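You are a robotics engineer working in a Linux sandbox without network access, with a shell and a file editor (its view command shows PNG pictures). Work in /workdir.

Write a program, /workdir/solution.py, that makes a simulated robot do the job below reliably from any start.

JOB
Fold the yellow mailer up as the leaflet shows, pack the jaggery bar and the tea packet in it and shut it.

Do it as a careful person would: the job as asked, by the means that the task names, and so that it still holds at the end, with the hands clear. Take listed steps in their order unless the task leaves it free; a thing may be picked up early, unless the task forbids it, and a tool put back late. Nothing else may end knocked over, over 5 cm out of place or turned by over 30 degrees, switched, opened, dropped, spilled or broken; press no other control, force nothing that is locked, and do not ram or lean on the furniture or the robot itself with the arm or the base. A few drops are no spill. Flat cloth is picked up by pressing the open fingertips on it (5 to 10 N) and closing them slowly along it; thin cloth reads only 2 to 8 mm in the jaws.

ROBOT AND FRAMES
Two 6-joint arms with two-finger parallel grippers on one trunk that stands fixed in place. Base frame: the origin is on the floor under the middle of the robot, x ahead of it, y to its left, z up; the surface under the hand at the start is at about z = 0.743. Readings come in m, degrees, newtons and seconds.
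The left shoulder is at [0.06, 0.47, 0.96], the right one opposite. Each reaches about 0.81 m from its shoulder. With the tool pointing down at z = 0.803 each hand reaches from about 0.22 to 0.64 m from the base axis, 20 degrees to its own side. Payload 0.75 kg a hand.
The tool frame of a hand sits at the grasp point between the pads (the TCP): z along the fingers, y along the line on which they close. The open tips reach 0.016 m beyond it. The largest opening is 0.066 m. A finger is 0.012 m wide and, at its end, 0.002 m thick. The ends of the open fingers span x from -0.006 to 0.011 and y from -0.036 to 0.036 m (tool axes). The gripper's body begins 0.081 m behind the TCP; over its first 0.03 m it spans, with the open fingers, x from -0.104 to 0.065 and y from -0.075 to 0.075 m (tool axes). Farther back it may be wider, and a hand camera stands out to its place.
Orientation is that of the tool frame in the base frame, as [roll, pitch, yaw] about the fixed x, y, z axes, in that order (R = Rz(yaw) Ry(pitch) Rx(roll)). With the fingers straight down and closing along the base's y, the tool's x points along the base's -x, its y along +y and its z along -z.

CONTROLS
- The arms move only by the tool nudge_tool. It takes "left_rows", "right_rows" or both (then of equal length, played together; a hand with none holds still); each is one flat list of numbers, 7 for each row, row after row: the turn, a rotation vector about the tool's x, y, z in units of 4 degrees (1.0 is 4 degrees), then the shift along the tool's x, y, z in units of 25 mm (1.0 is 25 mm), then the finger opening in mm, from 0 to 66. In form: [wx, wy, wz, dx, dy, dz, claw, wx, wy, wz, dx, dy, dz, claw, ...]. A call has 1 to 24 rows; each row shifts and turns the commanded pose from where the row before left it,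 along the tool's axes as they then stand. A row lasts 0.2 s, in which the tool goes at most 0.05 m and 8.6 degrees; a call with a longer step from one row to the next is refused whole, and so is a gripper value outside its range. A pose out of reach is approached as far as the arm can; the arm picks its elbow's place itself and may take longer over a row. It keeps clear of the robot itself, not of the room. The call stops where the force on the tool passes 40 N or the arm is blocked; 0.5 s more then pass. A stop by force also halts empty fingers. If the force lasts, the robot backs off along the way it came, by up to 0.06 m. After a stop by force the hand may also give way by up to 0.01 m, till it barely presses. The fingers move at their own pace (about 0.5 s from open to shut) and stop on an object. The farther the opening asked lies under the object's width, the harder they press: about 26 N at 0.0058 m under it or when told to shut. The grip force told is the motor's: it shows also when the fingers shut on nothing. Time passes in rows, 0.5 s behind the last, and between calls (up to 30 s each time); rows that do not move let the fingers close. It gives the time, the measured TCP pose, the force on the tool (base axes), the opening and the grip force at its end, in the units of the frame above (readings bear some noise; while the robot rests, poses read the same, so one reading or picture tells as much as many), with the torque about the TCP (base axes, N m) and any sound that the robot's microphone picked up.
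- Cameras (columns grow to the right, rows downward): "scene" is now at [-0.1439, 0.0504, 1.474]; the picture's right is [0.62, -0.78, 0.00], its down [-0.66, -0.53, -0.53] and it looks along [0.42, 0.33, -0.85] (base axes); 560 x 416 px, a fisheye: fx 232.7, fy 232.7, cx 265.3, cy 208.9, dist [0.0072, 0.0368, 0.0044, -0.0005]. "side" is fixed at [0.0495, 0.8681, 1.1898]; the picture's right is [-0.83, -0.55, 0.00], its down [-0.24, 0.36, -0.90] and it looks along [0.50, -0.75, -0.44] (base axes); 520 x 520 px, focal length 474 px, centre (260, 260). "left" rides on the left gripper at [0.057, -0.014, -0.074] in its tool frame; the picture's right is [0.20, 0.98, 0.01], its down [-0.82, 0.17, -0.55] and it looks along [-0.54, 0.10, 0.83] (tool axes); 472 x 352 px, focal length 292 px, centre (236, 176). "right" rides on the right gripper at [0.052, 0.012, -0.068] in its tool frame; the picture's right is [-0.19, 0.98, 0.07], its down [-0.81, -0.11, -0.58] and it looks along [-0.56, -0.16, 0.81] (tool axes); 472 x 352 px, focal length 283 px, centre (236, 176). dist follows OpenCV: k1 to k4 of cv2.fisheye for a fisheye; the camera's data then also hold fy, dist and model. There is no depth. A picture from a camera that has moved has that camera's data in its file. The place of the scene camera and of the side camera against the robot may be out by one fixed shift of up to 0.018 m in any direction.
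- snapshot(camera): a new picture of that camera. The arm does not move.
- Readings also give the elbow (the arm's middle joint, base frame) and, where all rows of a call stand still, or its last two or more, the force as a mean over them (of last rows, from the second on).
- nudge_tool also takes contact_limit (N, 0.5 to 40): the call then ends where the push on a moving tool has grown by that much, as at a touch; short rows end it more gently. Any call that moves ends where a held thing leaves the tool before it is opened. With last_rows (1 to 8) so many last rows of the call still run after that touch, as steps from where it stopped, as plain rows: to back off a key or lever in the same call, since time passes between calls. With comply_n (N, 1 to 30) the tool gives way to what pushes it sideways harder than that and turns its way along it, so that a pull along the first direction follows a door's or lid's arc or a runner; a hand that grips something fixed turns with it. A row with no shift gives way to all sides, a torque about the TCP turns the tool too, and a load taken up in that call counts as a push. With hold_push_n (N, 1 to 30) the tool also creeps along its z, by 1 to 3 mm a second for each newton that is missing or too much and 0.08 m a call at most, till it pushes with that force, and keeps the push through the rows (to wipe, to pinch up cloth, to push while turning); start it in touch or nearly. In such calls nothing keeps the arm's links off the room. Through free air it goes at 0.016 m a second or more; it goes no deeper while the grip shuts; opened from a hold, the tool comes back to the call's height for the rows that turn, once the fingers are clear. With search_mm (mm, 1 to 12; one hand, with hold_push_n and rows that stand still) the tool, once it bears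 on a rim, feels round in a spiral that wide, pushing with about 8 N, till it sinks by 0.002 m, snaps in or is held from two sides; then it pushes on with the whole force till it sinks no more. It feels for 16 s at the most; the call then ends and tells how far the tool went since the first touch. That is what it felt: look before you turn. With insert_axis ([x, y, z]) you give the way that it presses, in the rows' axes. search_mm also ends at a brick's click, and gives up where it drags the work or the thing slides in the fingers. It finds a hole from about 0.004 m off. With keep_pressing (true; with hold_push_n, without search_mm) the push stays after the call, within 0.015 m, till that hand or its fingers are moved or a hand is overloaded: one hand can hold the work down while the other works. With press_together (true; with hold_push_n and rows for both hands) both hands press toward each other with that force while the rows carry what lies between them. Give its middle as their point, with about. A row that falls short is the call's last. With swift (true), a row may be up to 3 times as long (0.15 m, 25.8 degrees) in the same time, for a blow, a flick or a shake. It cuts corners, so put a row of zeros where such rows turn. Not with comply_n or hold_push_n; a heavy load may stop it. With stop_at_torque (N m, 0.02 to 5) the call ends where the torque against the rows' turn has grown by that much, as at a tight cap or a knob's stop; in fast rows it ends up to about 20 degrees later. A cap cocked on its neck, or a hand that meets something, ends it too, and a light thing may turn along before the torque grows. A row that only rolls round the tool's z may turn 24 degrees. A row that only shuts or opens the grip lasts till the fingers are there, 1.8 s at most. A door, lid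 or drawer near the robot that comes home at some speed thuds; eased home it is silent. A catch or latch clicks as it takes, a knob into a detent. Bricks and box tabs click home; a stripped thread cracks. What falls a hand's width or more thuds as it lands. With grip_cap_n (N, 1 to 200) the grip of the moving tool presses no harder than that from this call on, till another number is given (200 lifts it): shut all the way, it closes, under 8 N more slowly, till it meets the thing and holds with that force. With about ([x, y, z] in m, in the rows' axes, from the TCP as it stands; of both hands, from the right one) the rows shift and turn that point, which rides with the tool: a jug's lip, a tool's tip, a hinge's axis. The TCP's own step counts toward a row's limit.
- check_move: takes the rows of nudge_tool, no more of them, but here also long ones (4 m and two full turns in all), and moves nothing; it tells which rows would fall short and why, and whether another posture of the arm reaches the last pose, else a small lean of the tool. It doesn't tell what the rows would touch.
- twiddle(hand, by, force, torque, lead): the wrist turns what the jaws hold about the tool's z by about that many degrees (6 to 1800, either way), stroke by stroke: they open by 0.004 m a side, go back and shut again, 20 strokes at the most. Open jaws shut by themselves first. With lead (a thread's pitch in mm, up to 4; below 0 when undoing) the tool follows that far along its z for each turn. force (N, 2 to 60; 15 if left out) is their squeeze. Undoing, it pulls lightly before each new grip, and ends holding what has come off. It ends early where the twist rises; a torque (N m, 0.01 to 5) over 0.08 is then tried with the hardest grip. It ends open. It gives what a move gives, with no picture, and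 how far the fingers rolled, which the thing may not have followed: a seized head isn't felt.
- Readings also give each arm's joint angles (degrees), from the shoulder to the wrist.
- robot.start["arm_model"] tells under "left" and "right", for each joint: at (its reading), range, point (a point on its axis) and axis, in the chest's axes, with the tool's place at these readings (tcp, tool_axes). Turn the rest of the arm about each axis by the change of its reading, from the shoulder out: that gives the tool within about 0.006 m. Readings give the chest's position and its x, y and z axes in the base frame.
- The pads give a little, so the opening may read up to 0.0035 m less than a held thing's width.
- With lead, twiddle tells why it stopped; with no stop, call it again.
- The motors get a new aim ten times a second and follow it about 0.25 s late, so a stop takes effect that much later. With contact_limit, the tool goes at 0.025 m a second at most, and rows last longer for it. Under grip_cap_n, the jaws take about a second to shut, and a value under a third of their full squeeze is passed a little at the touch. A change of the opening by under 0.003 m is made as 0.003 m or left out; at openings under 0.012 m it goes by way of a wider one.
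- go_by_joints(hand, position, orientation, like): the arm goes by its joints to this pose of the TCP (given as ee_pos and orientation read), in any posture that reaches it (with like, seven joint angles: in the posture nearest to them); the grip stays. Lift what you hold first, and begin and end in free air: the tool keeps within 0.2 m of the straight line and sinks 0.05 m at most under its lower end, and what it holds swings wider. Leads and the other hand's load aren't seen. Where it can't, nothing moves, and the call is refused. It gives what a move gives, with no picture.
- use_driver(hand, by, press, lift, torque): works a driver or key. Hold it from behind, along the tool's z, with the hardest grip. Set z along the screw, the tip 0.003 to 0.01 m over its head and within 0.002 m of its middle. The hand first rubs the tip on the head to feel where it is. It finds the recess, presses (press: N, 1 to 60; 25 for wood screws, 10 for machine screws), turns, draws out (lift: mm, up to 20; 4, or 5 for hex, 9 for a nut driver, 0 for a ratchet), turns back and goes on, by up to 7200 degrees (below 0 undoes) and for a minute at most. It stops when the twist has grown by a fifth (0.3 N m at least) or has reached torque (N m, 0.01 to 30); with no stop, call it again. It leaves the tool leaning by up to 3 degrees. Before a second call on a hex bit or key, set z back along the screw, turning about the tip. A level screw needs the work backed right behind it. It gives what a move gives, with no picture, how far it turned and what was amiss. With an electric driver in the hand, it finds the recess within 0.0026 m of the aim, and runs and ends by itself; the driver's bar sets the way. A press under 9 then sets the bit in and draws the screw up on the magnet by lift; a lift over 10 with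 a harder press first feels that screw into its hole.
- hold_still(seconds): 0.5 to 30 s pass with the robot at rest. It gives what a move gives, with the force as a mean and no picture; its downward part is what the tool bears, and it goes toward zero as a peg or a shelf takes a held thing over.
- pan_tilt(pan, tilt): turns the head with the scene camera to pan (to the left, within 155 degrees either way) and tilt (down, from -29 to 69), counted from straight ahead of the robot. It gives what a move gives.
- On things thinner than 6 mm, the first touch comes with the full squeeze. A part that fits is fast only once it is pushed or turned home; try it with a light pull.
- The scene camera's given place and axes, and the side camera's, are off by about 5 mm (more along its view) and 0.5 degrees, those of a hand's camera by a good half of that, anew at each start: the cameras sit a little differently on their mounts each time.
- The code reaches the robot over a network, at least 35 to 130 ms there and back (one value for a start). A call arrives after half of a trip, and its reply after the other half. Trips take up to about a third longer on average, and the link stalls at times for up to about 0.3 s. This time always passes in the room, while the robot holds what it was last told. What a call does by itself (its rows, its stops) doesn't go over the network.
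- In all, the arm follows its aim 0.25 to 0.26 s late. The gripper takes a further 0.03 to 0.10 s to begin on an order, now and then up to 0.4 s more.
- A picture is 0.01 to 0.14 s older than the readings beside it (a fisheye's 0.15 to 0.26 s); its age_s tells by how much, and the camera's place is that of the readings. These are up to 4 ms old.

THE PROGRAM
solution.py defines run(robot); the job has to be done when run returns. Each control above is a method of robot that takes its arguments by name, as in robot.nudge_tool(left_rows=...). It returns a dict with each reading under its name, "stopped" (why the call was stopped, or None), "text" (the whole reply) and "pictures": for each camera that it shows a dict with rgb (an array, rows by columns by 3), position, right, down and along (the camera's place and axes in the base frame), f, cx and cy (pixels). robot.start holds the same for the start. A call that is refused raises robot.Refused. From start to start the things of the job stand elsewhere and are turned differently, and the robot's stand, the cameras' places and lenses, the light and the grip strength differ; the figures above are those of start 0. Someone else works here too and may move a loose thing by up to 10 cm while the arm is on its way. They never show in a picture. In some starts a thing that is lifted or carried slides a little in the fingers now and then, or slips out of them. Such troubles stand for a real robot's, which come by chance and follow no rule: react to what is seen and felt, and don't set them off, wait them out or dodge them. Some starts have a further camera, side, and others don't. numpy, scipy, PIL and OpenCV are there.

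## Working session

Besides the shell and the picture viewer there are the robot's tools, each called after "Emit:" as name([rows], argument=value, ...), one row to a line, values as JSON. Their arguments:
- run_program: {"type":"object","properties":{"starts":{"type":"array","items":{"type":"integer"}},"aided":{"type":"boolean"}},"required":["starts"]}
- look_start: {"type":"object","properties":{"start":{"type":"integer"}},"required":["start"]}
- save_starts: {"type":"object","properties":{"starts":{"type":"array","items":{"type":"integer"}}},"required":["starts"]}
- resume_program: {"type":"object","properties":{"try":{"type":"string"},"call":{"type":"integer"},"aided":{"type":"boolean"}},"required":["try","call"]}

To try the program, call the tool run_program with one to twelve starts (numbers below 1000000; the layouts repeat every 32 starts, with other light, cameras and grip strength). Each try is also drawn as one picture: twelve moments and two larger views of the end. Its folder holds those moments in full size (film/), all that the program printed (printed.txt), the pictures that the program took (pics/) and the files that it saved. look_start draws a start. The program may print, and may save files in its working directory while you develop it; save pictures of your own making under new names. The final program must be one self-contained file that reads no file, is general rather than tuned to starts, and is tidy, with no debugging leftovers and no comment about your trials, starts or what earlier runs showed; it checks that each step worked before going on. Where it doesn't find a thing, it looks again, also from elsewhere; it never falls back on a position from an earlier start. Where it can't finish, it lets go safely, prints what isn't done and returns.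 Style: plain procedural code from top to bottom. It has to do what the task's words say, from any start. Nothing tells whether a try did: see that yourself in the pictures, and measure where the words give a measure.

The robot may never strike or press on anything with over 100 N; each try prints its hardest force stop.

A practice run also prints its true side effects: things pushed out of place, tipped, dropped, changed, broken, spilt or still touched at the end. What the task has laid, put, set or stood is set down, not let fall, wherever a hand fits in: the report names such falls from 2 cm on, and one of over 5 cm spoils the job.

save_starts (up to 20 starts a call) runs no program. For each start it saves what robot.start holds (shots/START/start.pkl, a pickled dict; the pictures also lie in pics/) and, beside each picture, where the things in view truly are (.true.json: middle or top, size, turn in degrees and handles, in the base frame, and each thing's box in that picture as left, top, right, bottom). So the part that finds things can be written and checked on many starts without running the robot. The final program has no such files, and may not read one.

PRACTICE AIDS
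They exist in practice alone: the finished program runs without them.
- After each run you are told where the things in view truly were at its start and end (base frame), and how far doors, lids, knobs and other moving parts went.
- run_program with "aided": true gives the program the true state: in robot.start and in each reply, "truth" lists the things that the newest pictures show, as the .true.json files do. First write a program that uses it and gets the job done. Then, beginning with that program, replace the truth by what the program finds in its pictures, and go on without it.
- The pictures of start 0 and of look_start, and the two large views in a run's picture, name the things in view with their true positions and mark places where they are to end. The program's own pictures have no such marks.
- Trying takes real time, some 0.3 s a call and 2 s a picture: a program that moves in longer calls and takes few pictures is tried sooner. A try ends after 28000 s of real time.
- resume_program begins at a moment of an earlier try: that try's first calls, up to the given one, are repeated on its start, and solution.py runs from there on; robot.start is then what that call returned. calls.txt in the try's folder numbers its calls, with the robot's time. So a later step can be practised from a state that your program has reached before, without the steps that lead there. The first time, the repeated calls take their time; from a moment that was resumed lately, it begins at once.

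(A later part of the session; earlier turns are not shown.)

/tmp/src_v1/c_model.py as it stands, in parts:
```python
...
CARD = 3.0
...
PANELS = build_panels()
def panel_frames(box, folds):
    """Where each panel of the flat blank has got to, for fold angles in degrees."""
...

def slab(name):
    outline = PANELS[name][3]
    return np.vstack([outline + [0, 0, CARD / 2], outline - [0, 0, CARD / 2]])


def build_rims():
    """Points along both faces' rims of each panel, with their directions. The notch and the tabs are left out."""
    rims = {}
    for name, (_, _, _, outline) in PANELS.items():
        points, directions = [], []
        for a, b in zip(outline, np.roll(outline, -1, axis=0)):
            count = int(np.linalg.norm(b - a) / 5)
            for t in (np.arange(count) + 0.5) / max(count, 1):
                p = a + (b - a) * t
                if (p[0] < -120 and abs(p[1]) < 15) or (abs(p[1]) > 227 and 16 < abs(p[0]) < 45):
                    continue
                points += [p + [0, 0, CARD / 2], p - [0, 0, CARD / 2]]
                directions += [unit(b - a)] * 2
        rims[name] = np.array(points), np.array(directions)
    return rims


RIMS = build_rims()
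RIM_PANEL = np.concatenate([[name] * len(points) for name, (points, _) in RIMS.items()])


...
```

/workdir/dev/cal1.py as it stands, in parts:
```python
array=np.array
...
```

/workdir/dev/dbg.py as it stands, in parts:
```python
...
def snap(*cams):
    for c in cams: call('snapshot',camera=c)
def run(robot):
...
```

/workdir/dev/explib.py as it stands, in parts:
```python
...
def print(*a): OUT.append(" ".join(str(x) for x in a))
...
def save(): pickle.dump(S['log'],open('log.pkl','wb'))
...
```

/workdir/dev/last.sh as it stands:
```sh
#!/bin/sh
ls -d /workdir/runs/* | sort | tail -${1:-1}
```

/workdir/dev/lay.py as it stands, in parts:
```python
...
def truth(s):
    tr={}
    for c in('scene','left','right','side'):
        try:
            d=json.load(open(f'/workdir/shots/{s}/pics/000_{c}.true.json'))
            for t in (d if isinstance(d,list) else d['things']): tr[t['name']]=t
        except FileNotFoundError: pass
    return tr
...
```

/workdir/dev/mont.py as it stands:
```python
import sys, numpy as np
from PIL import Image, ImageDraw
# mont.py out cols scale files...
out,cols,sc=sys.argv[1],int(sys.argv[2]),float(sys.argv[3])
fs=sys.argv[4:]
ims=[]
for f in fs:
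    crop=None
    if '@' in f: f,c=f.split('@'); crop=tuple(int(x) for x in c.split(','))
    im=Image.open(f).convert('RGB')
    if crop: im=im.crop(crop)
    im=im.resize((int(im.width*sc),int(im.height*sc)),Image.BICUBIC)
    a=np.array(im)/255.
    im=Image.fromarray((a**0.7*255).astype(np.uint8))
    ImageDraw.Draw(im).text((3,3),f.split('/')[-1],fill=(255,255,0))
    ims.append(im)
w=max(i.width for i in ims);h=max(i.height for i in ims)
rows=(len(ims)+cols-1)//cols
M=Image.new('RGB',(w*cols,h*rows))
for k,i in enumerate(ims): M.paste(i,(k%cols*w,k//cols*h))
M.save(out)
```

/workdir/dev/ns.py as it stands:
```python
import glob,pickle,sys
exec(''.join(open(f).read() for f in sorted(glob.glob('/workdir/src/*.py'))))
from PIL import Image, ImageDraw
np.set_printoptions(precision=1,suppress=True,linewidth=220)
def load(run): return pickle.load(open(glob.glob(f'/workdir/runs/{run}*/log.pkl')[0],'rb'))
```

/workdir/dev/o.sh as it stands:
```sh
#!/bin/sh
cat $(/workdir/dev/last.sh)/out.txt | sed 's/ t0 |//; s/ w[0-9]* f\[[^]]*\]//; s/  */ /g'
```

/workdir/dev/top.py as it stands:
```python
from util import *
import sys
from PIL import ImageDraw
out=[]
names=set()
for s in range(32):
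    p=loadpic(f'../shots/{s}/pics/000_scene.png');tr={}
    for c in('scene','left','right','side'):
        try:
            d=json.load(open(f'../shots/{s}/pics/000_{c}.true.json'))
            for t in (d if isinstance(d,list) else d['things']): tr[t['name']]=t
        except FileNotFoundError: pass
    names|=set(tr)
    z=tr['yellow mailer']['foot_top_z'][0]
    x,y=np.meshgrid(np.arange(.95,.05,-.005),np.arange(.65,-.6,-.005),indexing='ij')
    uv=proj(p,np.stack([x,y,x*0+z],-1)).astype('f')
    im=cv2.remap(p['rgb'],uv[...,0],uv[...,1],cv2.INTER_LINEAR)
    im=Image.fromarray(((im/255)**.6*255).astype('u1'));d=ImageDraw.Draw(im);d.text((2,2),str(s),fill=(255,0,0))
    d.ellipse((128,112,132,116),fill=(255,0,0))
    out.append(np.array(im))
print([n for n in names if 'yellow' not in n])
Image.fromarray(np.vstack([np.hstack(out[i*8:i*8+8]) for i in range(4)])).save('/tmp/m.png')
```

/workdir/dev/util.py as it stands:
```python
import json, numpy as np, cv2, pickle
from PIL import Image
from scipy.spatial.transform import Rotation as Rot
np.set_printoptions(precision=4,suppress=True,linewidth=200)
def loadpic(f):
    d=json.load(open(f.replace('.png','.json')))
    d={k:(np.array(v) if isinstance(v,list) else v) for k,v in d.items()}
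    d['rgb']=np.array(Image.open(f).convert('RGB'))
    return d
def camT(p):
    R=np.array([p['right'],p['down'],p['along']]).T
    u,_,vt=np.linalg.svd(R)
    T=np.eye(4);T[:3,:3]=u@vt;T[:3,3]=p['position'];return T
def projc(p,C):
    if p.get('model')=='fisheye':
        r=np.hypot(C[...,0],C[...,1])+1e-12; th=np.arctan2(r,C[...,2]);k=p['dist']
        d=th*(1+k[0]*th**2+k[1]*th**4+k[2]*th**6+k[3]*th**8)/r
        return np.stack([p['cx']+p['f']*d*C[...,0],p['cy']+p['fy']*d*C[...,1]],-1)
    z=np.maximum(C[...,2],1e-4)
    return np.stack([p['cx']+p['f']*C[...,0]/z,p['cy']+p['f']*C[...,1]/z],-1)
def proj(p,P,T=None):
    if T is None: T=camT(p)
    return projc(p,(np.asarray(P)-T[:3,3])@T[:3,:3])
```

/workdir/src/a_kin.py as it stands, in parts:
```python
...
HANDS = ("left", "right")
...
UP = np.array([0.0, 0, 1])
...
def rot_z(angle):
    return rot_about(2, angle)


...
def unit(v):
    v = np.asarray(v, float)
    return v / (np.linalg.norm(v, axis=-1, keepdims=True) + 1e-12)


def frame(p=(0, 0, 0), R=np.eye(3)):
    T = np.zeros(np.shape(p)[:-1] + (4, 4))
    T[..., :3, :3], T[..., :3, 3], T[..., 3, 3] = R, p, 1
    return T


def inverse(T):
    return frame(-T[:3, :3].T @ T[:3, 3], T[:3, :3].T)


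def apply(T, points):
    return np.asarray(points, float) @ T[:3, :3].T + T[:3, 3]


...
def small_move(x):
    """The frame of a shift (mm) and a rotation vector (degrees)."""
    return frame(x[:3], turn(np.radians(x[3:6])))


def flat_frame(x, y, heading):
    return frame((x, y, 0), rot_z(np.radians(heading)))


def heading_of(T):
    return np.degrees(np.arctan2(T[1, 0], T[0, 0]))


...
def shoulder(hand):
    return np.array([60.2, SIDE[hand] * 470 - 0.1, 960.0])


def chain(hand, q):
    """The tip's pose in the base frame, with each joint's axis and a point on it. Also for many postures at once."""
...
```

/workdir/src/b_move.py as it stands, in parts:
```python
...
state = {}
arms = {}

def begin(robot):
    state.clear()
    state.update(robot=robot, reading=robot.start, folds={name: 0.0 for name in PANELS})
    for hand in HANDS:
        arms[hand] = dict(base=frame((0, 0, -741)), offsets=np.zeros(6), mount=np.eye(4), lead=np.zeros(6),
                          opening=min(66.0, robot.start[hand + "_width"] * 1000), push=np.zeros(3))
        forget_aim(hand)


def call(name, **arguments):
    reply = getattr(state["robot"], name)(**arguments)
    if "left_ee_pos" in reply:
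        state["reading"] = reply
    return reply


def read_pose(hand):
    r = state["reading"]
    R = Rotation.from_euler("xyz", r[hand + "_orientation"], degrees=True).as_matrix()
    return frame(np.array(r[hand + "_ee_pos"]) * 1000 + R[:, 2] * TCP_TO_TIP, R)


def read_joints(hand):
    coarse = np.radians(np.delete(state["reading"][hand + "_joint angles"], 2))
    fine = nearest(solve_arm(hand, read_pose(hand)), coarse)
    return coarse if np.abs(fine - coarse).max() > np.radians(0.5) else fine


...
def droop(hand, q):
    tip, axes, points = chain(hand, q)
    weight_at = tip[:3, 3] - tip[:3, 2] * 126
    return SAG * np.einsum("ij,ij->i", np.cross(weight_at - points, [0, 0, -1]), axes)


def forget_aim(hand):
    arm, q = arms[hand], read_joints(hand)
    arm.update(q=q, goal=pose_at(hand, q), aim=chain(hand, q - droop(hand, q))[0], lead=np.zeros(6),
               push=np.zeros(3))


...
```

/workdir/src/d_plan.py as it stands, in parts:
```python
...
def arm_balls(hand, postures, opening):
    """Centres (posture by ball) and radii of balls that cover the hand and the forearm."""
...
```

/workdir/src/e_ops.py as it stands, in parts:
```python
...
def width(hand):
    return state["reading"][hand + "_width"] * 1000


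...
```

```bash
cd /workdir; dev/o.sh | sed -E 's/ [LR](o|t|i|fe|be)=[0-9]*//g'; R=$(dev/last.sh); python3 dev/mont.py /tmp/m.png 4 0.8 $(ls $R/pics/*side.png | tail -1) $(ls $R/pics/*right.png | tail -2) $(ls $R/pics/*scene.png | tail -1)
```

```text
265 tuck w2.1 l[ 19.1 60.6 156.7] f[-6 0 2] M[ 4. -1.7] -0.7 F=90 B=90 lid=3 tuck=122 Lw=-4
269 tuck M[0. 0.] -0.0 F=90 B=90 lid=2 tuck=61 Lw=3
273 ploughed l[ 49.1 55.9 115.7] f[-7 2 2] M[ 0.1 -1.8] -1.1 F=91 B=89 lid=-2 tuck=61 Lw=134
275 flap shut w6.0 l[ 56.9 53.4 116.9] f[1 2 1] M[-0.1 -1.3] -0.7 F=91 B=89 tuck=61 Lw=172
286 ploughed r[ 72.3 -53.9 119. ] f[-4 -7 1] M[-0.3 -2.7] 2.7 t2 | F=90 B=89 lid=-22 tuck=61 Lw=172 Rw=139
288 flap shut w8.1 r[ 82.4 -50.9 115.3] f[-2 -1 1] M[-1.6 -0.7] 0.4 t2 | F=90 B=89 lid=-21 tuck=61 Lw=172 Rw=172
292 wings M[0. 0.] 0.0 F=90 B=89 lid=-21 tuck=61 Lw=104 Rw=99
316 in 51.0 51.0 r[18.5 1.6 16.6] f[-10 5 0] M[-0. -0.1] -0.1 F=90 B=89 lid=-21 tuck=61 Lw=104 Rw=98
320 out M[ 2. -0.7] 0.5 F=90 B=89 lid=-21 tuck=61 Lw=104 Rw=98
[19.8 -2.6 12.5]
330 in 53.7 53.7 r[16.9 0.9 37.2] f[-9 4 0] M[0. 0.] 0.0 F=90 B=89 lid=-21 tuck=61 Lw=104 Rw=98
334 out M[0. 0.] 0.0 F=90 B=89 lid=-21 tuck=61 Lw=104 Rw=98
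[16.8 -2.1 31.5]
343 half l[ -5.6 -0.5 135.7] f[6 4 2] r[-46.4 -0.9 70.3] f[-3 2 17] M[0. 0.] 0.0 F=91 B=91 lid=42 tuck=61 Lw=103 Rw=98
345 around M[-2. 0.] 0.0 F=90 B=91 lid=41 tuck=61 Lw=103
348 steered l[ -7.6 -0.4 135.1] f[5 2 2] r[-38.1 -3.8 112.3] f[-9 2 4] M[ 1.6 -0. ] 0.0 F=90 B=91 lid=43 tuck=115 Lw=103 Rw=98
349 52 l[-15.6 -0.9 127.2] f[6 4 2] r[-43.4 -1.2 101.4] f[-1 -1 2] M[ 2.8 -0.4] -0.1 F=90 B=91 lid=51 tuck=114 Lw=103 Rw=98
350 58 l[-21.7 -0.6 118.8] f[4 3 3] r[-48. -1. 90.9] f[-2 0 2] M[ 2.8 -0.4] -0.1 F=90 B=91 lid=57 tuck=113 Lw=103 Rw=98
351 63 l[-25.5 -0.7 112.7] f[6 3 2] r[-50.9 -0.8 84.1] f[-2 -1 3] M[ 2.8 -0.4] -0.1 F=90 B=91 lid=62 tuck=110 Lw=103 Rw=98
352 67 l[-29.2 -0.6 106.5] f[5 3 2] r[-54. -0.4 79.1] f[-1 0 2] M[ 3.8 -0.4] -0.1 F=90 B=91 lid=66 tuck=107 Lw=103 Rw=98
355 off l[-30.4 -0.6 105.6] f[5 2 2] M[ 4.8 -0.3] -0.2 F=90 lid=67 tuck=104 Lw=103
356 76 l[-34.2 -0.7 94.4] f[4 2 3] M[ 4. -0.3] -0.5 F=90 lid=75 tuck=101 Lw=103
357 84 l[-36.9 -0.2 79.1] f[5 3 3] M[ 4. -0.3] -0.5 F=90 lid=84 tuck=95 Lw=103
358 90 l[-36.9 0. 68.8] f[4 3 4] M[ 4. -0.3] -0.5 F=89 lid=91 tuck=88 Lw=103
359 90 l[-36.8 -0. 68.5] f[ 1 0 13] M[ 4. -0.3] -0.5 F=89 lid=91 tuck=88 Lw=103
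361 eased M[ 4. -0.3] -0.5 F=89 lid=91 tuck=88 Lw=103
365 free M[ 4. -0.3] -0.5 F=89 lid=91 tuck=88 Lw=103
367 later M[ 4. -0.3] -0.5 F=89 lid=91 tuck=88
```

View /tmp/m.png

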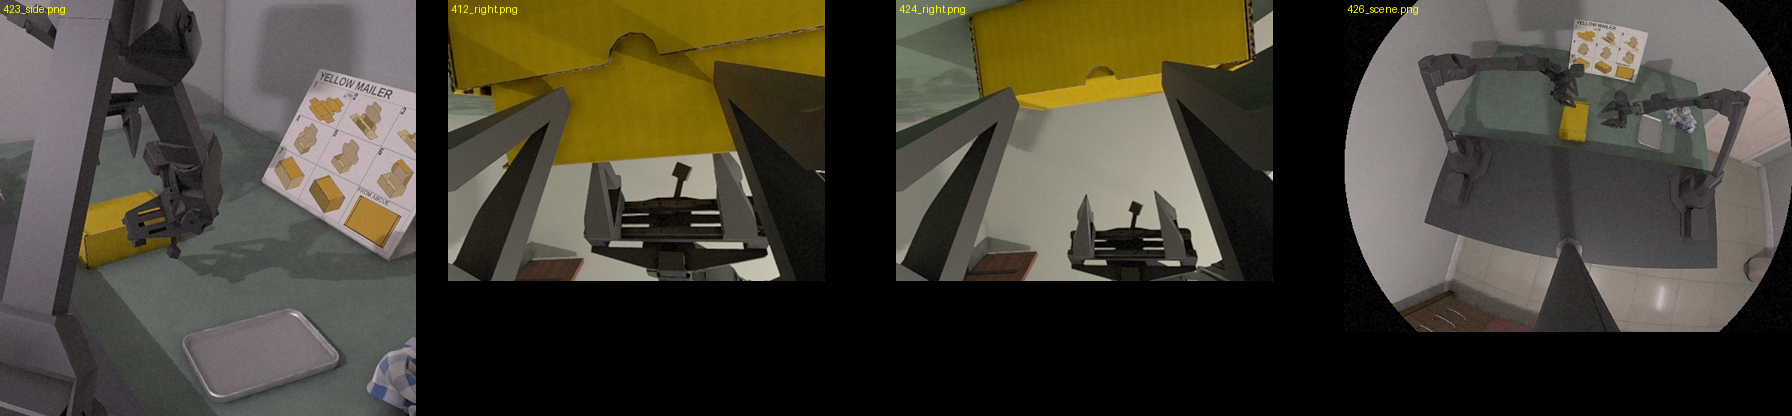

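```bash
cd /workdir
cp dev/e3.py dev/e3_053.py; rm -rf /tmp/src_v2; cp -r src /tmp/src_v2; mkdir -p bak; cp -r src bak/src_v2
cd dev; cat > /tmp/t.py <<'E'
from lay import *
import util
import collections
np.set_printoptions(precision=2)
S=collections.defaultdict(list)
for s in range(32):
    tr=truth(s);p=util.loadpic(f'../shots/{s}/pics/000_scene.png');a=cv2.GaussianBlur(p['rgb'].astype('f'),(0,0),.8)+4
    def col(P):
        uv=util.proj(p,np.array(P)).reshape(-1,2).astype(int);return np.median(a[uv[:,1],uv[:,0]],0)
    m=np.array(tr['yellow mailer']['centre']);c={'y':col([m+[x,0,0] for x in(-.03,0,.03)]),'t':col([[x,y,m[2]] for x in(.3,.4,.5,.6) for y in np.arange(-.4,.6,.05) if abs(y-m[1])>.2 or x>m[0]+.3])}
    for k,n in(('g','tea packet'),('b','jaggery bar')):
        t=tr[n];R=rot_z(np.radians(t['yaw']));c[k]=col([t['centre']+R@[x,y,.01] for x in(-.04,-.035,.035,.04) for y in(-.012,.012)])
        if t['tilt']: print(s,t)
    for k in c: S[k].append([np.log(c[k][0]/c[k][1]),np.log(c[k][2]/c[k][1]),c[k].max()])
for k,v in S.items(): print(k,np.percentile(v,[0,10,50,90,100],axis=0).T)
print({n for s in range(32) for n in truth(s) if 'yellow' not in n})
print([ (round(util.loadpic(f'../shots/{s}/pics/000_scene.png')['f']),util.loadpic(f'../shots/{s}/pics/000_scene.png').get('model','')[:1]) for s in range(32)])
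d=pickle.load(open('../shots/3/start.pkl','rb'));print(d.keys(),{k:v for k,v in d['pictures']['scene'].items() if k!='rgb'})
E
python3 - < /tmp/t.py; python3 top.py
```

```text
y [[  0.13   0.17   0.23   0.3    0.38]
 [ -1.64  -1.43  -1.11  -0.82  -0.75]
 [ 88.71  96.37 136.87 158.7  187.25]]
t [[-0.32 -0.24 -0.16 -0.1  -0.02]
 [-0.31 -0.21 -0.1  -0.03  0.04]
 [55.31 62.72 74.07 90.14 94.6 ]]
g [[-0.82 -0.73 -0.47 -0.24 -0.07]
 [-0.58 -0.51 -0.4  -0.22 -0.12]
 [58.15 64.64 72.39 90.68 99.32]]
b [[  0.22   0.26   0.38   0.49   0.52]
 [ -1.1   -0.78  -0.51  -0.27  -0.15]
 [ 74.8   84.58  97.58 111.52 143.42]]
{'jaggery bar', 'parcel tray', 'napkin', 'tea packet'}
[(233, 'f'), (219, 'f'), (232, 'f'), (221, 'f'), (230, 'f'), (222, 'f'), (224, 'f'), (233, 'f'), (231, 'f'), (229, 'f'), (228, 'f'), (227, 'f'), (219, 'f'), (234, 'f'), (231, 'f'), (228, 'f'), (237, 'f'), (216, 'f'), (227, 'f'), (215, 'f'), (240, 'f'), (243, 'f'), (241, 'f'), (232, 'f'), (222, 'f'), (225, 'f'), (222, 'f'), (221, 'f'), (230, 'f'), (234, 'f'), (218, 'f'), (232, 'f')]
dict_keys(['stopped', 'text', 'time', 'left_ee_pos', 'left_orientation', 'left_ft_force', 'left_torque', 'left_width', 'left_finger_force', 'left_joint angles', 'left_elbow', 'right_ee_pos', 'right_orientation', 'right_ft_force', 'right_torque', 'right_width', 'right_finger_force', 'right_joint angles', 'right_elbow', 'chest position', 'chest axes', 'head pan, tilt', 'pictures', 'arm_model']) {'position': array([-0.12, -0.04,  1.49]), 'right': array([-0.41, -0.91,  0.  ]), 'down': array([-0.69,  0.31, -0.66]), 'along': array([ 0.6 , -0.27, -0.75]), 'f': 221.2, 'cx': 274.1, 'cy': 195.5, 'fy': 221.2, 'dist': array([ 0.06,  0.03,  0.  , -0.  ]), 'model': 'fisheye', 'age_s': 0.204}
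['parcel tray', 'jaggery bar', 'napkin', 'tea packet']
```

View /tmp/m.png

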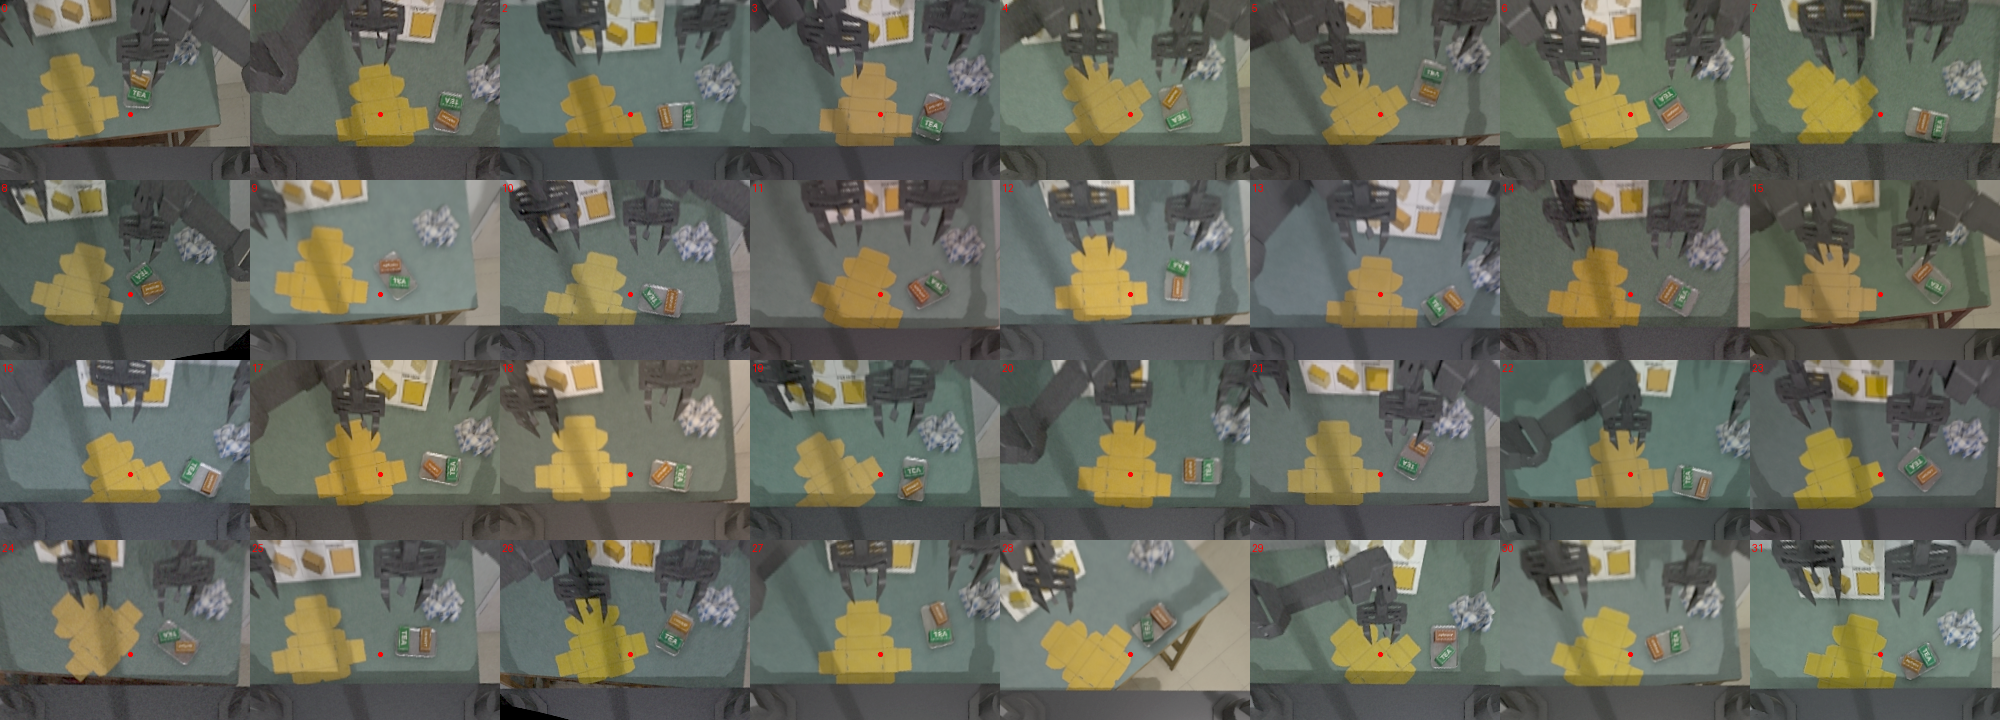

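```bash
cd /workdir; python3 - <<'E'
s=open('src/c_model.py').read()
i=s.index("def slab(name)")
s=s[:i]+'''def build_rims():
    """Points along the rim of each panel, with their outward directions. The notch and the tabs are left out."""
    rims = {}
    for name, (_, _, _, outline) in PANELS.items():
        points, outwards = [], []
        for a, b in zip(outline, np.roll(outline, -1, axis=0)):
            count, across = int(np.linalg.norm(b - a) / 5), unit(np.cross(b - a, UP))
            for t in (np.arange(count) + 0.5) / max(count, 1):
                p = a + (b - a) * t
                if not (p[0] < -120 and abs(p[1]) < 15) and not (abs(p[1]) > 227 and 16 < abs(p[0]) < 45):
                    points.append(p)
                    outwards.append(across * np.sign(across @ (p - outline.mean(axis=0))))
        rims[name] = np.array(points), np.array(outwards)
    return rims


RIMS = build_rims()
RIM_PANELS = np.concatenate([[i] * len(points) for i, (points, _) in enumerate(RIMS.values())])
RIM_POINTS, RIM_OUTWARDS = (np.vstack(part) for part in zip(*RIMS.values()))
'''
open('src/c_model.py','w').write(s)
s=open('src/b_move.py').read()
i=s.index("def begin(robot)");j=s.index("def call(")
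s=s[:i]+s[j:]
open('src/b_move.py','w').write(s)
E
mv src/f_job.py src/g_job.py; mv src/e_ops.py src/f_ops.py
cat > src/e_see.py <<'E'
# ---------------------------------------------------------------- pictures

TABLE_GUESS = frame((0, 0, -741))
PIXEL = 3.0

# What is not known of the cameras and arms: a camera's shift and turn; for a hand also six joint offsets and
# the shift and turn of the arm's foot. These are the sizes to be expected.
HAND_SPREAD = np.array([3, 3, 6, 0.3, 0.3, 0.3] + [2] * 6 + [4, 4, 9, 0.5, 0.5, 0.5])
SPREADS = {"scene": np.array([12, 12, 14, 0.5, 0.5, 0.5]), "left": HAND_SPREAD, "right": HAND_SPREAD}


def stated_place(picture):
    u, _, vt = np.linalg.svd(np.column_stack([picture["right"], picture["down"], picture["along"]]))
    return frame(np.array(picture["position"]) * 1000, u @ vt)


def from_above(picture):
    """The head's picture as a plain camera at the same place would take it, looking straight down."""
    placed = stated_place(picture)
    x, y, height = apply(TABLE_GUESS, placed[:3, 3])
    lens = height / PIXEL, np.array([720 - y, 1000 - x]) / PIXEL
    R = np.array([[0.0, -1, 0], [-1, 0, 0], [0, 0, -1]])
    seen = rays(lens, pixel_grid((300, 450))) @ R.T @ placed[:3, :3]
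    angle = np.arccos(seen[..., 2])
    if picture.get("model") == "fisheye":
        radius = angle * np.polyval([*picture["dist"][::-1], 1], angle ** 2)
    else:
        radius = np.tan(np.minimum(angle, 1.4))
    focal = [picture["f"], picture.get("fy", picture["f"])]
    source = unit(seen[..., :2]) * radius[..., None] * focal + [picture["cx"], picture["cy"]]
    rgb = cv2.remap(np.float32(picture["rgb"]), np.float32(source), None, cv2.INTER_CUBIC)
    return np.maximum(rgb, 0), lens, frame((x, y, height), R)


def pixel_grid(shape, step=1):
    return np.mgrid[:shape[0]:step, :shape[1]:step][::-1].transpose(1, 2, 0) + (step - 1) / 2


def rays(lens, pixels):
    return unit(np.concatenate([(pixels - lens[1]) / lens[0], np.ones(pixels.shape[:-1] + (1,))], -1))


def project(lens, T, points):
    seen = (points - T[:3, 3]) @ T[:3, :3]
    return lens[1] + lens[0] * seen[..., :2] / np.maximum(seen[..., 2:], 0.05 * np.linalg.norm(seen, axis=-1)[..., None])


def on_plane(lens, T, pixels, height=0.0):
    along = rays(lens, pixels) @ T[:3, :3].T
    return T[:3, 3] + along * (height - T[2, 3]) / np.minimum(along[..., 2:], -0.02)


def sample(image, pixels):
    return map_coordinates(image, [pixels[..., 1], pixels[..., 0]], order=1, mode="nearest")


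def arm_with(hand, errors):
    foot = frame(shoulder(hand))
    return dict(base=TABLE_GUESS @ foot @ small_move(errors[12:]) @ inverse(foot), offsets=np.radians(errors[6:12]))


def place_of(view, errors=None):
    camera = view["camera"]
    errors = state["errors"][camera] if errors is None else errors
    if camera == "scene":
        return view["placed"] @ small_move(errors)
    arm = arm_with(camera, errors)
    tip = arm["base"] @ chain(camera, view["joints"][camera] + arm["offsets"])[0]
    return tip @ arms[camera]["mount"] @ small_move(errors)


def make_view(camera, picture):
    """A picture with its colours set against the table's, and the arms as they stand in it."""
    if camera == "scene":
        rgb, lens, placed = from_above(picture)
    else:
        rgb, placed = np.float32(picture["rgb"]), None
        lens = picture["f"], np.array([picture["cx"], picture["cy"]]) - 0.5
    view = dict(camera=camera, lens=lens, placed=placed, joints={hand: read_joints(hand) for hand in HANDS},
                openings={hand: width(hand) for hand in HANDS})
    soft = cv2.GaussianBlur(rgb, (0, 0), 0.8) + 4
    if camera not in state["table colour"]:
        spots = on_plane(lens, place_of(view), pixel_grid(rgb.shape))
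        near = (np.abs(spots[..., :2] - [430, 100]) < [170, 450]).all(axis=-1)
        tints = soft[near] / soft[near][:, 1:2]
        state["table colour"][camera] = np.median(tints[tints[:, 2] > 0.62 * tints[:, 0]], axis=0)
    red, green, blue = np.moveaxis(soft / state["table colour"][camera], -1, 0)
    warm, cold = np.log(red / green), np.log(blue / green)
    view.update(warm=warm, cold=cold, light=green, glow=(red + green) / 2 - blue,
                yellow=np.clip((warm / 2 - cold - 0.35) / 0.3, 0, 1) * np.clip(warm / 0.1, 0, 1))
    view['rgb'] = rgb #D
    return view


def take(camera):
    return make_view(camera, call("snapshot", camera=camera)["pictures"][camera])


def arm_depth(view, margin=3):
    """For each pixel, how far off it may meet one of the arms."""
    T, shape = place_of(view), view["yellow"].shape
    along = rays(view["lens"], pixel_grid(shape, 4)) @ T[:3, :3].T
    depth = np.full(along.shape[:2], 1e4)
    for hand in HANDS:
        centres, radii = arm_balls(hand, view["joints"][hand], view["openings"][hand])
        for centre, radius in zip(centres[0] - T[:3, 3], radii):
            distance = np.linalg.norm(centre)
            radius += distance / 100 + (0 if hand == view["camera"] else margin)
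            if distance > radius + 12:
                hit = along @ centre > np.sqrt(distance ** 2 - radius ** 2)
                depth[hit] = np.minimum(depth[hit], distance - radius)
    return cv2.resize(depth, None, fx=4, fy=4, interpolation=cv2.INTER_NEAREST)[:shape[0], :shape[1]]


# ---------------------------------------------------------------- finding the mailer

def facing_frames(frames, T):
    """The panels' frames, moved to the face that the camera at T sees."""
    frames = np.array(list(frames.values()))
    normals = frames[:, :3, 2]
    above = np.einsum("ij,ij->i", T[:3, 3] - frames[:, :3, 3], normals) > CARD / 2
    frames[:, :3, 3] += normals * np.where(above, CARD / 2, -CARD / 2)[:, None]
    return frames


def silhouette(view, T, frames):
    mask = np.zeros(view["yellow"].shape, np.uint8)
    for F, (_, _, _, outline) in zip(facing_frames(frames, T), PANELS.values()):
        cv2.fillConvexPoly(mask, np.int32(project(view["lens"], T, apply(F, outline)) * 16), 1, shift=4)
    return mask


def rim_at(frames, T, chosen, out=0.0):
    F = facing_frames(frames, T)[RIM_PANELS[chosen]]
    return np.einsum("nij,nj->ni", F[:, :3, :3], (RIM_POINTS + out)[chosen]) + F[:, :3, 3]


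def find_edges(view, T, frames, reach):
    """Where the yellow ends, within `reach` of each rim point that should lie on the mailer's outline."""
    lens, everything = view["lens"], np.arange(len(RIM_POINTS))
    points = rim_at(frames, T, everything)
    pixels, distance = project(lens, T, points), np.linalg.norm(points - T[:3, 3], axis=1)
    along, out = (project(lens, T, rim_at(frames, T, everything, step)) - pixels
                  for step in (np.cross(RIM_OUTWARDS, UP), RIM_OUTWARDS))
    normals = unit(along[:, ::-1] * [1, -1])
    normals *= np.sign((normals * out).sum(axis=1))[:, None]
    mask = cv2.morphologyEx(silhouette(view, T, frames), cv2.MORPH_CLOSE, np.ones((3, 3))).astype(float)
    size = np.array(mask.shape[::-1])
    free = np.max([sample(mask, pixels + normals * k) for k in (2.5, 4, 6)], axis=0) < 0.3
    chosen = everything[free & ((pixels > 4) & (pixels < size - 5)).all(axis=1) & ((points - T[:3, 3]) @ T[:3, 2] > 50)]
    pixels, normals, scale = pixels[chosen], normals[chosen], distance[chosen] / lens[0]

    span = np.clip(reach / scale, 2.5, 45)
    steps = np.arange(-span.max(initial=3), span.max(initial=3) + 0.1, 0.5)
    window = np.arange(-3, 3.1, 0.5)
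    lines = pixels[:, None] + normals[:, None] * np.r_[steps[0] + window[:6], steps, steps[-1] + window[7:]][:, None]
    profile = np.lib.stride_tricks.sliding_window_view(sample(view["yellow"], lines), len(window), axis=1)
    fall = profile @ -window / window[7:].sum() * (np.abs(steps) <= span[:, None])
    best = (fall - 0.3 * np.abs(steps) / span[:, None]).argmax(axis=1)
    found = pixels + normals * steps[best, None]
    for _ in range(2):
        glow = sample(view["glow"], found[:, None] + normals[:, None] * window[:, None])
        level = np.clip((glow - glow[:, -1:]) / np.maximum(glow[:, :1] - glow[:, -1:], 1), 0, 1)
        found = found + normals * (level.mean(axis=1, keepdims=True) - 0.5) * 6.5
    good = ((sample(view["yellow"], found - 3 * normals) > 0.7) & (sample(view["yellow"], found + 4 * normals) < 0.3)
            & (sample(view["arms"], found + normals) > distance[chosen]) & ((found > 3) & (found < size - 4)).all(axis=1))
    expected = (sample(view["arms"], pixels) > distance[chosen]).sum()
    return dict(chosen=chosen[good], found=found[good], normals=normals[good] * scale[good, None], expected=expected)


def fit(views, spreads, reaches, noise=6.0):
    """Adjust the box's place, folds and cameras named in `spreads` till the outline lies on the pictures' edges.
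    Returns for each view the share of the outline that fits, and its length."""
    now = {"box": np.array([*state["box"][:2, 3], heading_of(state["box"])]), **state["errors"],
           **{name: np.array([angle]) for name, angle in state["folds"].items()}}
    owners = [name for name in spreads for _ in now[name]]
    sigma = np.concatenate([np.broadcast_to(spreads[name], now[name].shape) for name in spreads])
    x = np.concatenate([now[name] for name in spreads])
    expected = np.where([name in SPREADS for name in owners], 0, x)

    def model(x):
        values = {**now, **dict(zip(spreads, np.split(x, np.cumsum([len(now[name]) for name in spreads]))))}
        return values, panel_frames(flat_frame(*values["box"]), {name: values[name][0] for name in PANELS})

    def misses(view, edge, values, frames):
        T = place_of(view, values[view["camera"]])
        off = project(view["lens"], T, rim_at(frames, T, edge["chosen"])) - edge["found"]
        return (off * edge["normals"]).sum(axis=1)

    for view in views:
        view["arms"] = arm_depth(view)
    for reach in reaches:
        values, frames = model(x)
        edges = [find_edges(view, place_of(view, values[view["camera"]]), frames, reach) for view in views]
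        base = [misses(view, edge, values, frames) for view, edge in zip(views, edges)]
        columns = []
        for owner, step in zip(owners, np.eye(len(x)) * 0.01):
            moved = model(x + step)
            columns.append(np.concatenate([b * 0 if owner in SPREADS and owner != view["camera"] else
                                           misses(view, edge, *moved) - b for view, edge, b in zip(views, edges, base)]))
        J, r, change = np.array(columns).T * 100, np.concatenate(base), np.zeros(len(x))
        for scale in np.geomspace(reach, reach / 5, 6):
            weights = 1 / (1 + ((r + J @ change) / scale) ** 2) / noise ** 2
            change = -np.linalg.solve(J.T * weights @ J + np.diag(sigma ** -2.0),
                                      J.T @ (weights * r) + (x - expected) / sigma ** 2)
        x = x + change
    values, frames = model(x)
    state["box"] = flat_frame(*values["box"])
    state["folds"] = {name: float(values[name][0]) for name in PANELS}
    state["errors"] = {name: values[name] for name in SPREADS}
    for view, edge in zip(views, edges): view['edge'] = edge; view['res'] = misses(view, edge, values, frames) #D
    counts = [(np.abs(misses(view, edge, values, frames)) < 3).sum() for view, edge in zip(views, edges)]
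    return np.array([(count / max(edge["expected"], 1), 5 * count) for count, edge in zip(counts, edges)])


def evidence(view):
    """1 where the picture is yellow, -1 where it is not, 0 where an arm may be in the way."""
    return np.float32(np.where(view["yellow"] > 0.5, 1, np.where(arm_depth(view) < 1e4, 0, -1)))


def search_box(view, turns):
    """Slide and turn the mailer's outline over the view from above to where it covers the yellow best."""
    T, votes, found = place_of(view), cv2.copyMakeBorder(evidence(view), *[40] * 4, cv2.BORDER_CONSTANT), []
    for angle in turns:
        box = state["box"] @ flat_frame(0, 0, angle)
        mask = silhouette(view, T, panel_frames(box, state["folds"]))
        x, y, w, h = cv2.boundingRect(mask)
        _, score, _, corner = cv2.minMaxLoc(cv2.matchTemplate(votes, np.float32(mask[y:y + h, x:x + w]), cv2.TM_CCORR))
        before, after = on_plane(view["lens"], T, np.array([(x, y), np.subtract(corner, 40)]))
        found.append((score, frame(after - before) @ box))
    state["box"] = max(found, key=lambda option: option[0])[1]


def search_folds(views, choices):
    """Try each named fold at its angles, and keep those at which the mailer covers the yellow best."""
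    sights = [(view, place_of(view), evidence(view)) for view in views]

    def cover(folds):
        frames = panel_frames(state["box"], folds)
        return sum(votes[silhouette(view, T, frames) > 0].sum()
                   * (np.linalg.norm((T - state["box"])[:3, 3]) / view["lens"][0]) ** 2 for view, T, votes in sights)

    for name, angles in choices.items():
        folds = state["folds"]
        folds[name] = float(max([folds[name], *angles], key=lambda a: cover({**folds, name: a}) - 3 * abs(a - folds[name])))


E
cat > src/h_run.py <<'E'


def begin(robot):
    state.clear()
    state.update({"robot": robot, "reading": robot.start, "box": flat_frame(380, 100, 0), "table colour": {},
                  "folds": {name: 0.0 for name in PANELS}, "errors": {name: 0 * SPREADS[name] for name in SPREADS}})
    for hand in HANDS:
        picture = robot.start["pictures"].get(hand) or call("snapshot", camera=hand)["pictures"][hand]
        arms[hand] = dict(arm_with(hand, state["errors"][hand]), opening=min(66.0, width(hand)),
                          mount=inverse(read_pose(hand)) @ stated_place(picture))
        forget_aim(hand)
E
cat > dev/vis.py <<'E'
from lay import *
import types,time
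def overlay(view,sc=1):
    T=place_of(view);im=Image.fromarray((np.clip(view['rgb']/255,0,1)**.7*255).astype('u1'));im=im.resize((im.width*sc,im.height*sc),Image.BICUBIC);d=ImageDraw.Draw(im)
    for F,p in zip(facing_frames(panel_frames(state['box'],state['folds']),T),PANELS.values()):
        uv=(project(view['lens'],T,apply(F,p[3]))+.5)*sc;d.polygon([tuple(x) for x in uv.clip(-3000,3000)],outline=(255,0,0))
    if 'edge' in view:
        for p in (view['edge']['found']+.5)*sc: d.ellipse((p[0]-1,p[1]-1,p[0]+1,p[1]+1),fill=(0,0,255))
    return im
def sheet(ims,cols,out='/tmp/m.png'):
    w=max(i.width for i in ims);h=max(i.height for i in ims);M=Image.new('RGB',(w*cols,h*-(-len(ims)//cols)))
    for k,i in enumerate(ims): M.paste(i,(k%cols*w,k//cols*h))
    M.save(out)
SHORT={'front wall':'front','back wall':'back','lid':'lid','tuck flap':'tuck',**{s+' '+a:s+' '+b for s in HANDS for a,b in {'outer wall':'outer','wall top':'top','inner wall':'inner','front ear':'front ear','back ear':'back ear','lid wing':'wing'}.items()}}
def tframe(tr):
    loc={'':(0,0),' back wall':(59,0),' front wall':(-59,0),' left outer wall':(0,93.3),' right outer wall':(0,-93.3)}
    ks=[k for k in loc if 'yellow mailer'+k in tr]
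    A=np.array([complex(*loc[k]) for k in ks]);B=np.array([complex(*tr['yellow mailer'+k]['pivot' if k else 'centre'][:2]) for k in ks])*1000
    a=np.angle(((B-B.mean())*np.conj(A-A.mean())).sum()+3000*np.exp(1j*np.radians(tr['yellow mailer']['yaw']+90)));c=B.mean()-A.mean()*np.exp(1j*a)
    return flat_frame(c.real,c.imag,np.degrees(a))
def tfolds(tr): return {v:tr['yellow mailer '+k]['now'] for k,v in SHORT.items() if 'yellow mailer '+k in tr}
def err(M): D=inverse(M)@state['box'];return np.r_[(state['box']-M)[:2,3],heading_of(D)]
E
cd dev; cat > /tmp/t.py <<'E'
from vis import *
ims=[]
for s in range(32):
    st=pickle.load(open(f'../shots/{s}/start.pkl','rb'));begin(types.SimpleNamespace(start=st));t=time.time()
    v=make_view('scene',st['pictures']['scene']);search_box(v,range(0,360,6));q=fit([v],{'box':[200,200,30],'scene':SPREADS['scene']},(25,12,6,5))
    print(s,err(tframe(truth(s))),q.round(2).tolist(),'%.2f %.1fs'%(np.median(np.abs(v['res'])),time.time()-t),end=' | ' if s%2==0 else '\n')
    if s in(4,15,28,29): ims.append(overlay(v,2))
sheet(ims,2)
E
python3 - < /tmp/t.py
```

```text
0 [ 2.8 14.5 -0.1] [[0.99, 1390.0]] 0.55 0.2s | 1 [ 0.3 -4.1 -0.1] [[0.81, 1100.0]] 1.14 0.2s
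2 [-4.5  7.3  0.4] [[0.7, 990.0]] 0.36 0.2s | 3 [2.  9.7 0.8] [[0.84, 1115.0]] 0.73 0.3s
4 [ 7.1 -6.4 -0.2] [[0.95, 1080.0]] 0.58 0.3s | 5 [19.8 -6.4 -0.1] [[0.85, 995.0]] 0.81 0.3s
6 [-9.3  8.3  0.3] [[0.86, 980.0]] 0.83 0.3s | 7 [ 3.7 -8.3  0.4] [[0.76, 1020.0]] 1.27 0.3s
8 [16.4  1.4  0.2] [[0.87, 1220.0]] 0.61 0.3s | 9 [ 7.7  3.  -0.2] [[0.95, 1355.0]] 0.62 0.3s
10 [11.4  1.1  0.1] [[0.71, 995.0]] 0.62 0.3s | 11 [-4.1 11.7 -0.2] [[0.84, 1190.0]] 0.71 0.3s
12 [ 3.5  4.4 -0.3] [[0.97, 1130.0]] 0.66 0.2s | 13 [-0.4  6.5 -0.1] [[0.7, 995.0]] 0.57 0.3s
14 [-0.4 -1.4  0.1] [[0.73, 1005.0]] 0.88 0.3s | 15 [-7.8 10.2  0.1] [[0.84, 945.0]] 0.66 0.3s
16 [14.8 -1.5 -0.4] [[0.7, 990.0]] 0.66 0.3s | 17 [6.4 4.5 0.2] [[0.93, 1085.0]] 0.99 0.2s
18 [5.4 5.2 0.1] [[0.95, 1270.0]] 0.74 0.2s | 19 [-5.5 12.6 -0. ] [[0.77, 1095.0]] 0.69 0.3s
20 [-9.   2.4  0.1] [[0.97, 1180.0]] 0.71 0.3s | 21 [12.7  2.6 -0.3] [[0.88, 1260.0]] 0.59 0.2s
22 [ 4.4 -6.7  0.1] [[0.86, 980.0]] 0.66 0.3s | 23 [ 3.  -8.8  0.4] [[0.82, 1165.0]] 0.80 0.2s
24 [-1.9 -7.9 -0.5] [[0.89, 1050.0]] 0.60 0.3s | 25 [-0.3 10.4  0.2] [[0.99, 1395.0]] 0.72 0.2s
26 [-7.1 -4.8  0.4] [[0.93, 1050.0]] 0.76 0.2s | 27 [ 8.2 -2.9  0.1] [[0.77, 975.0]] 0.67 0.2s
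28 [-10.9   6.3  -0.3] [[0.79, 1100.0]] 0.59 0.2s | 29 [ 182.8   75.9 -176.5] [[0.27, 260.0]] 4.50 0.3s
30 [11.3 -0.3  0.3] [[0.79, 1115.0]] 0.53 0.3s | 31 [0.2 1.3 0.4] [[0.73, 1030.0]] 0.62 0.3s
```

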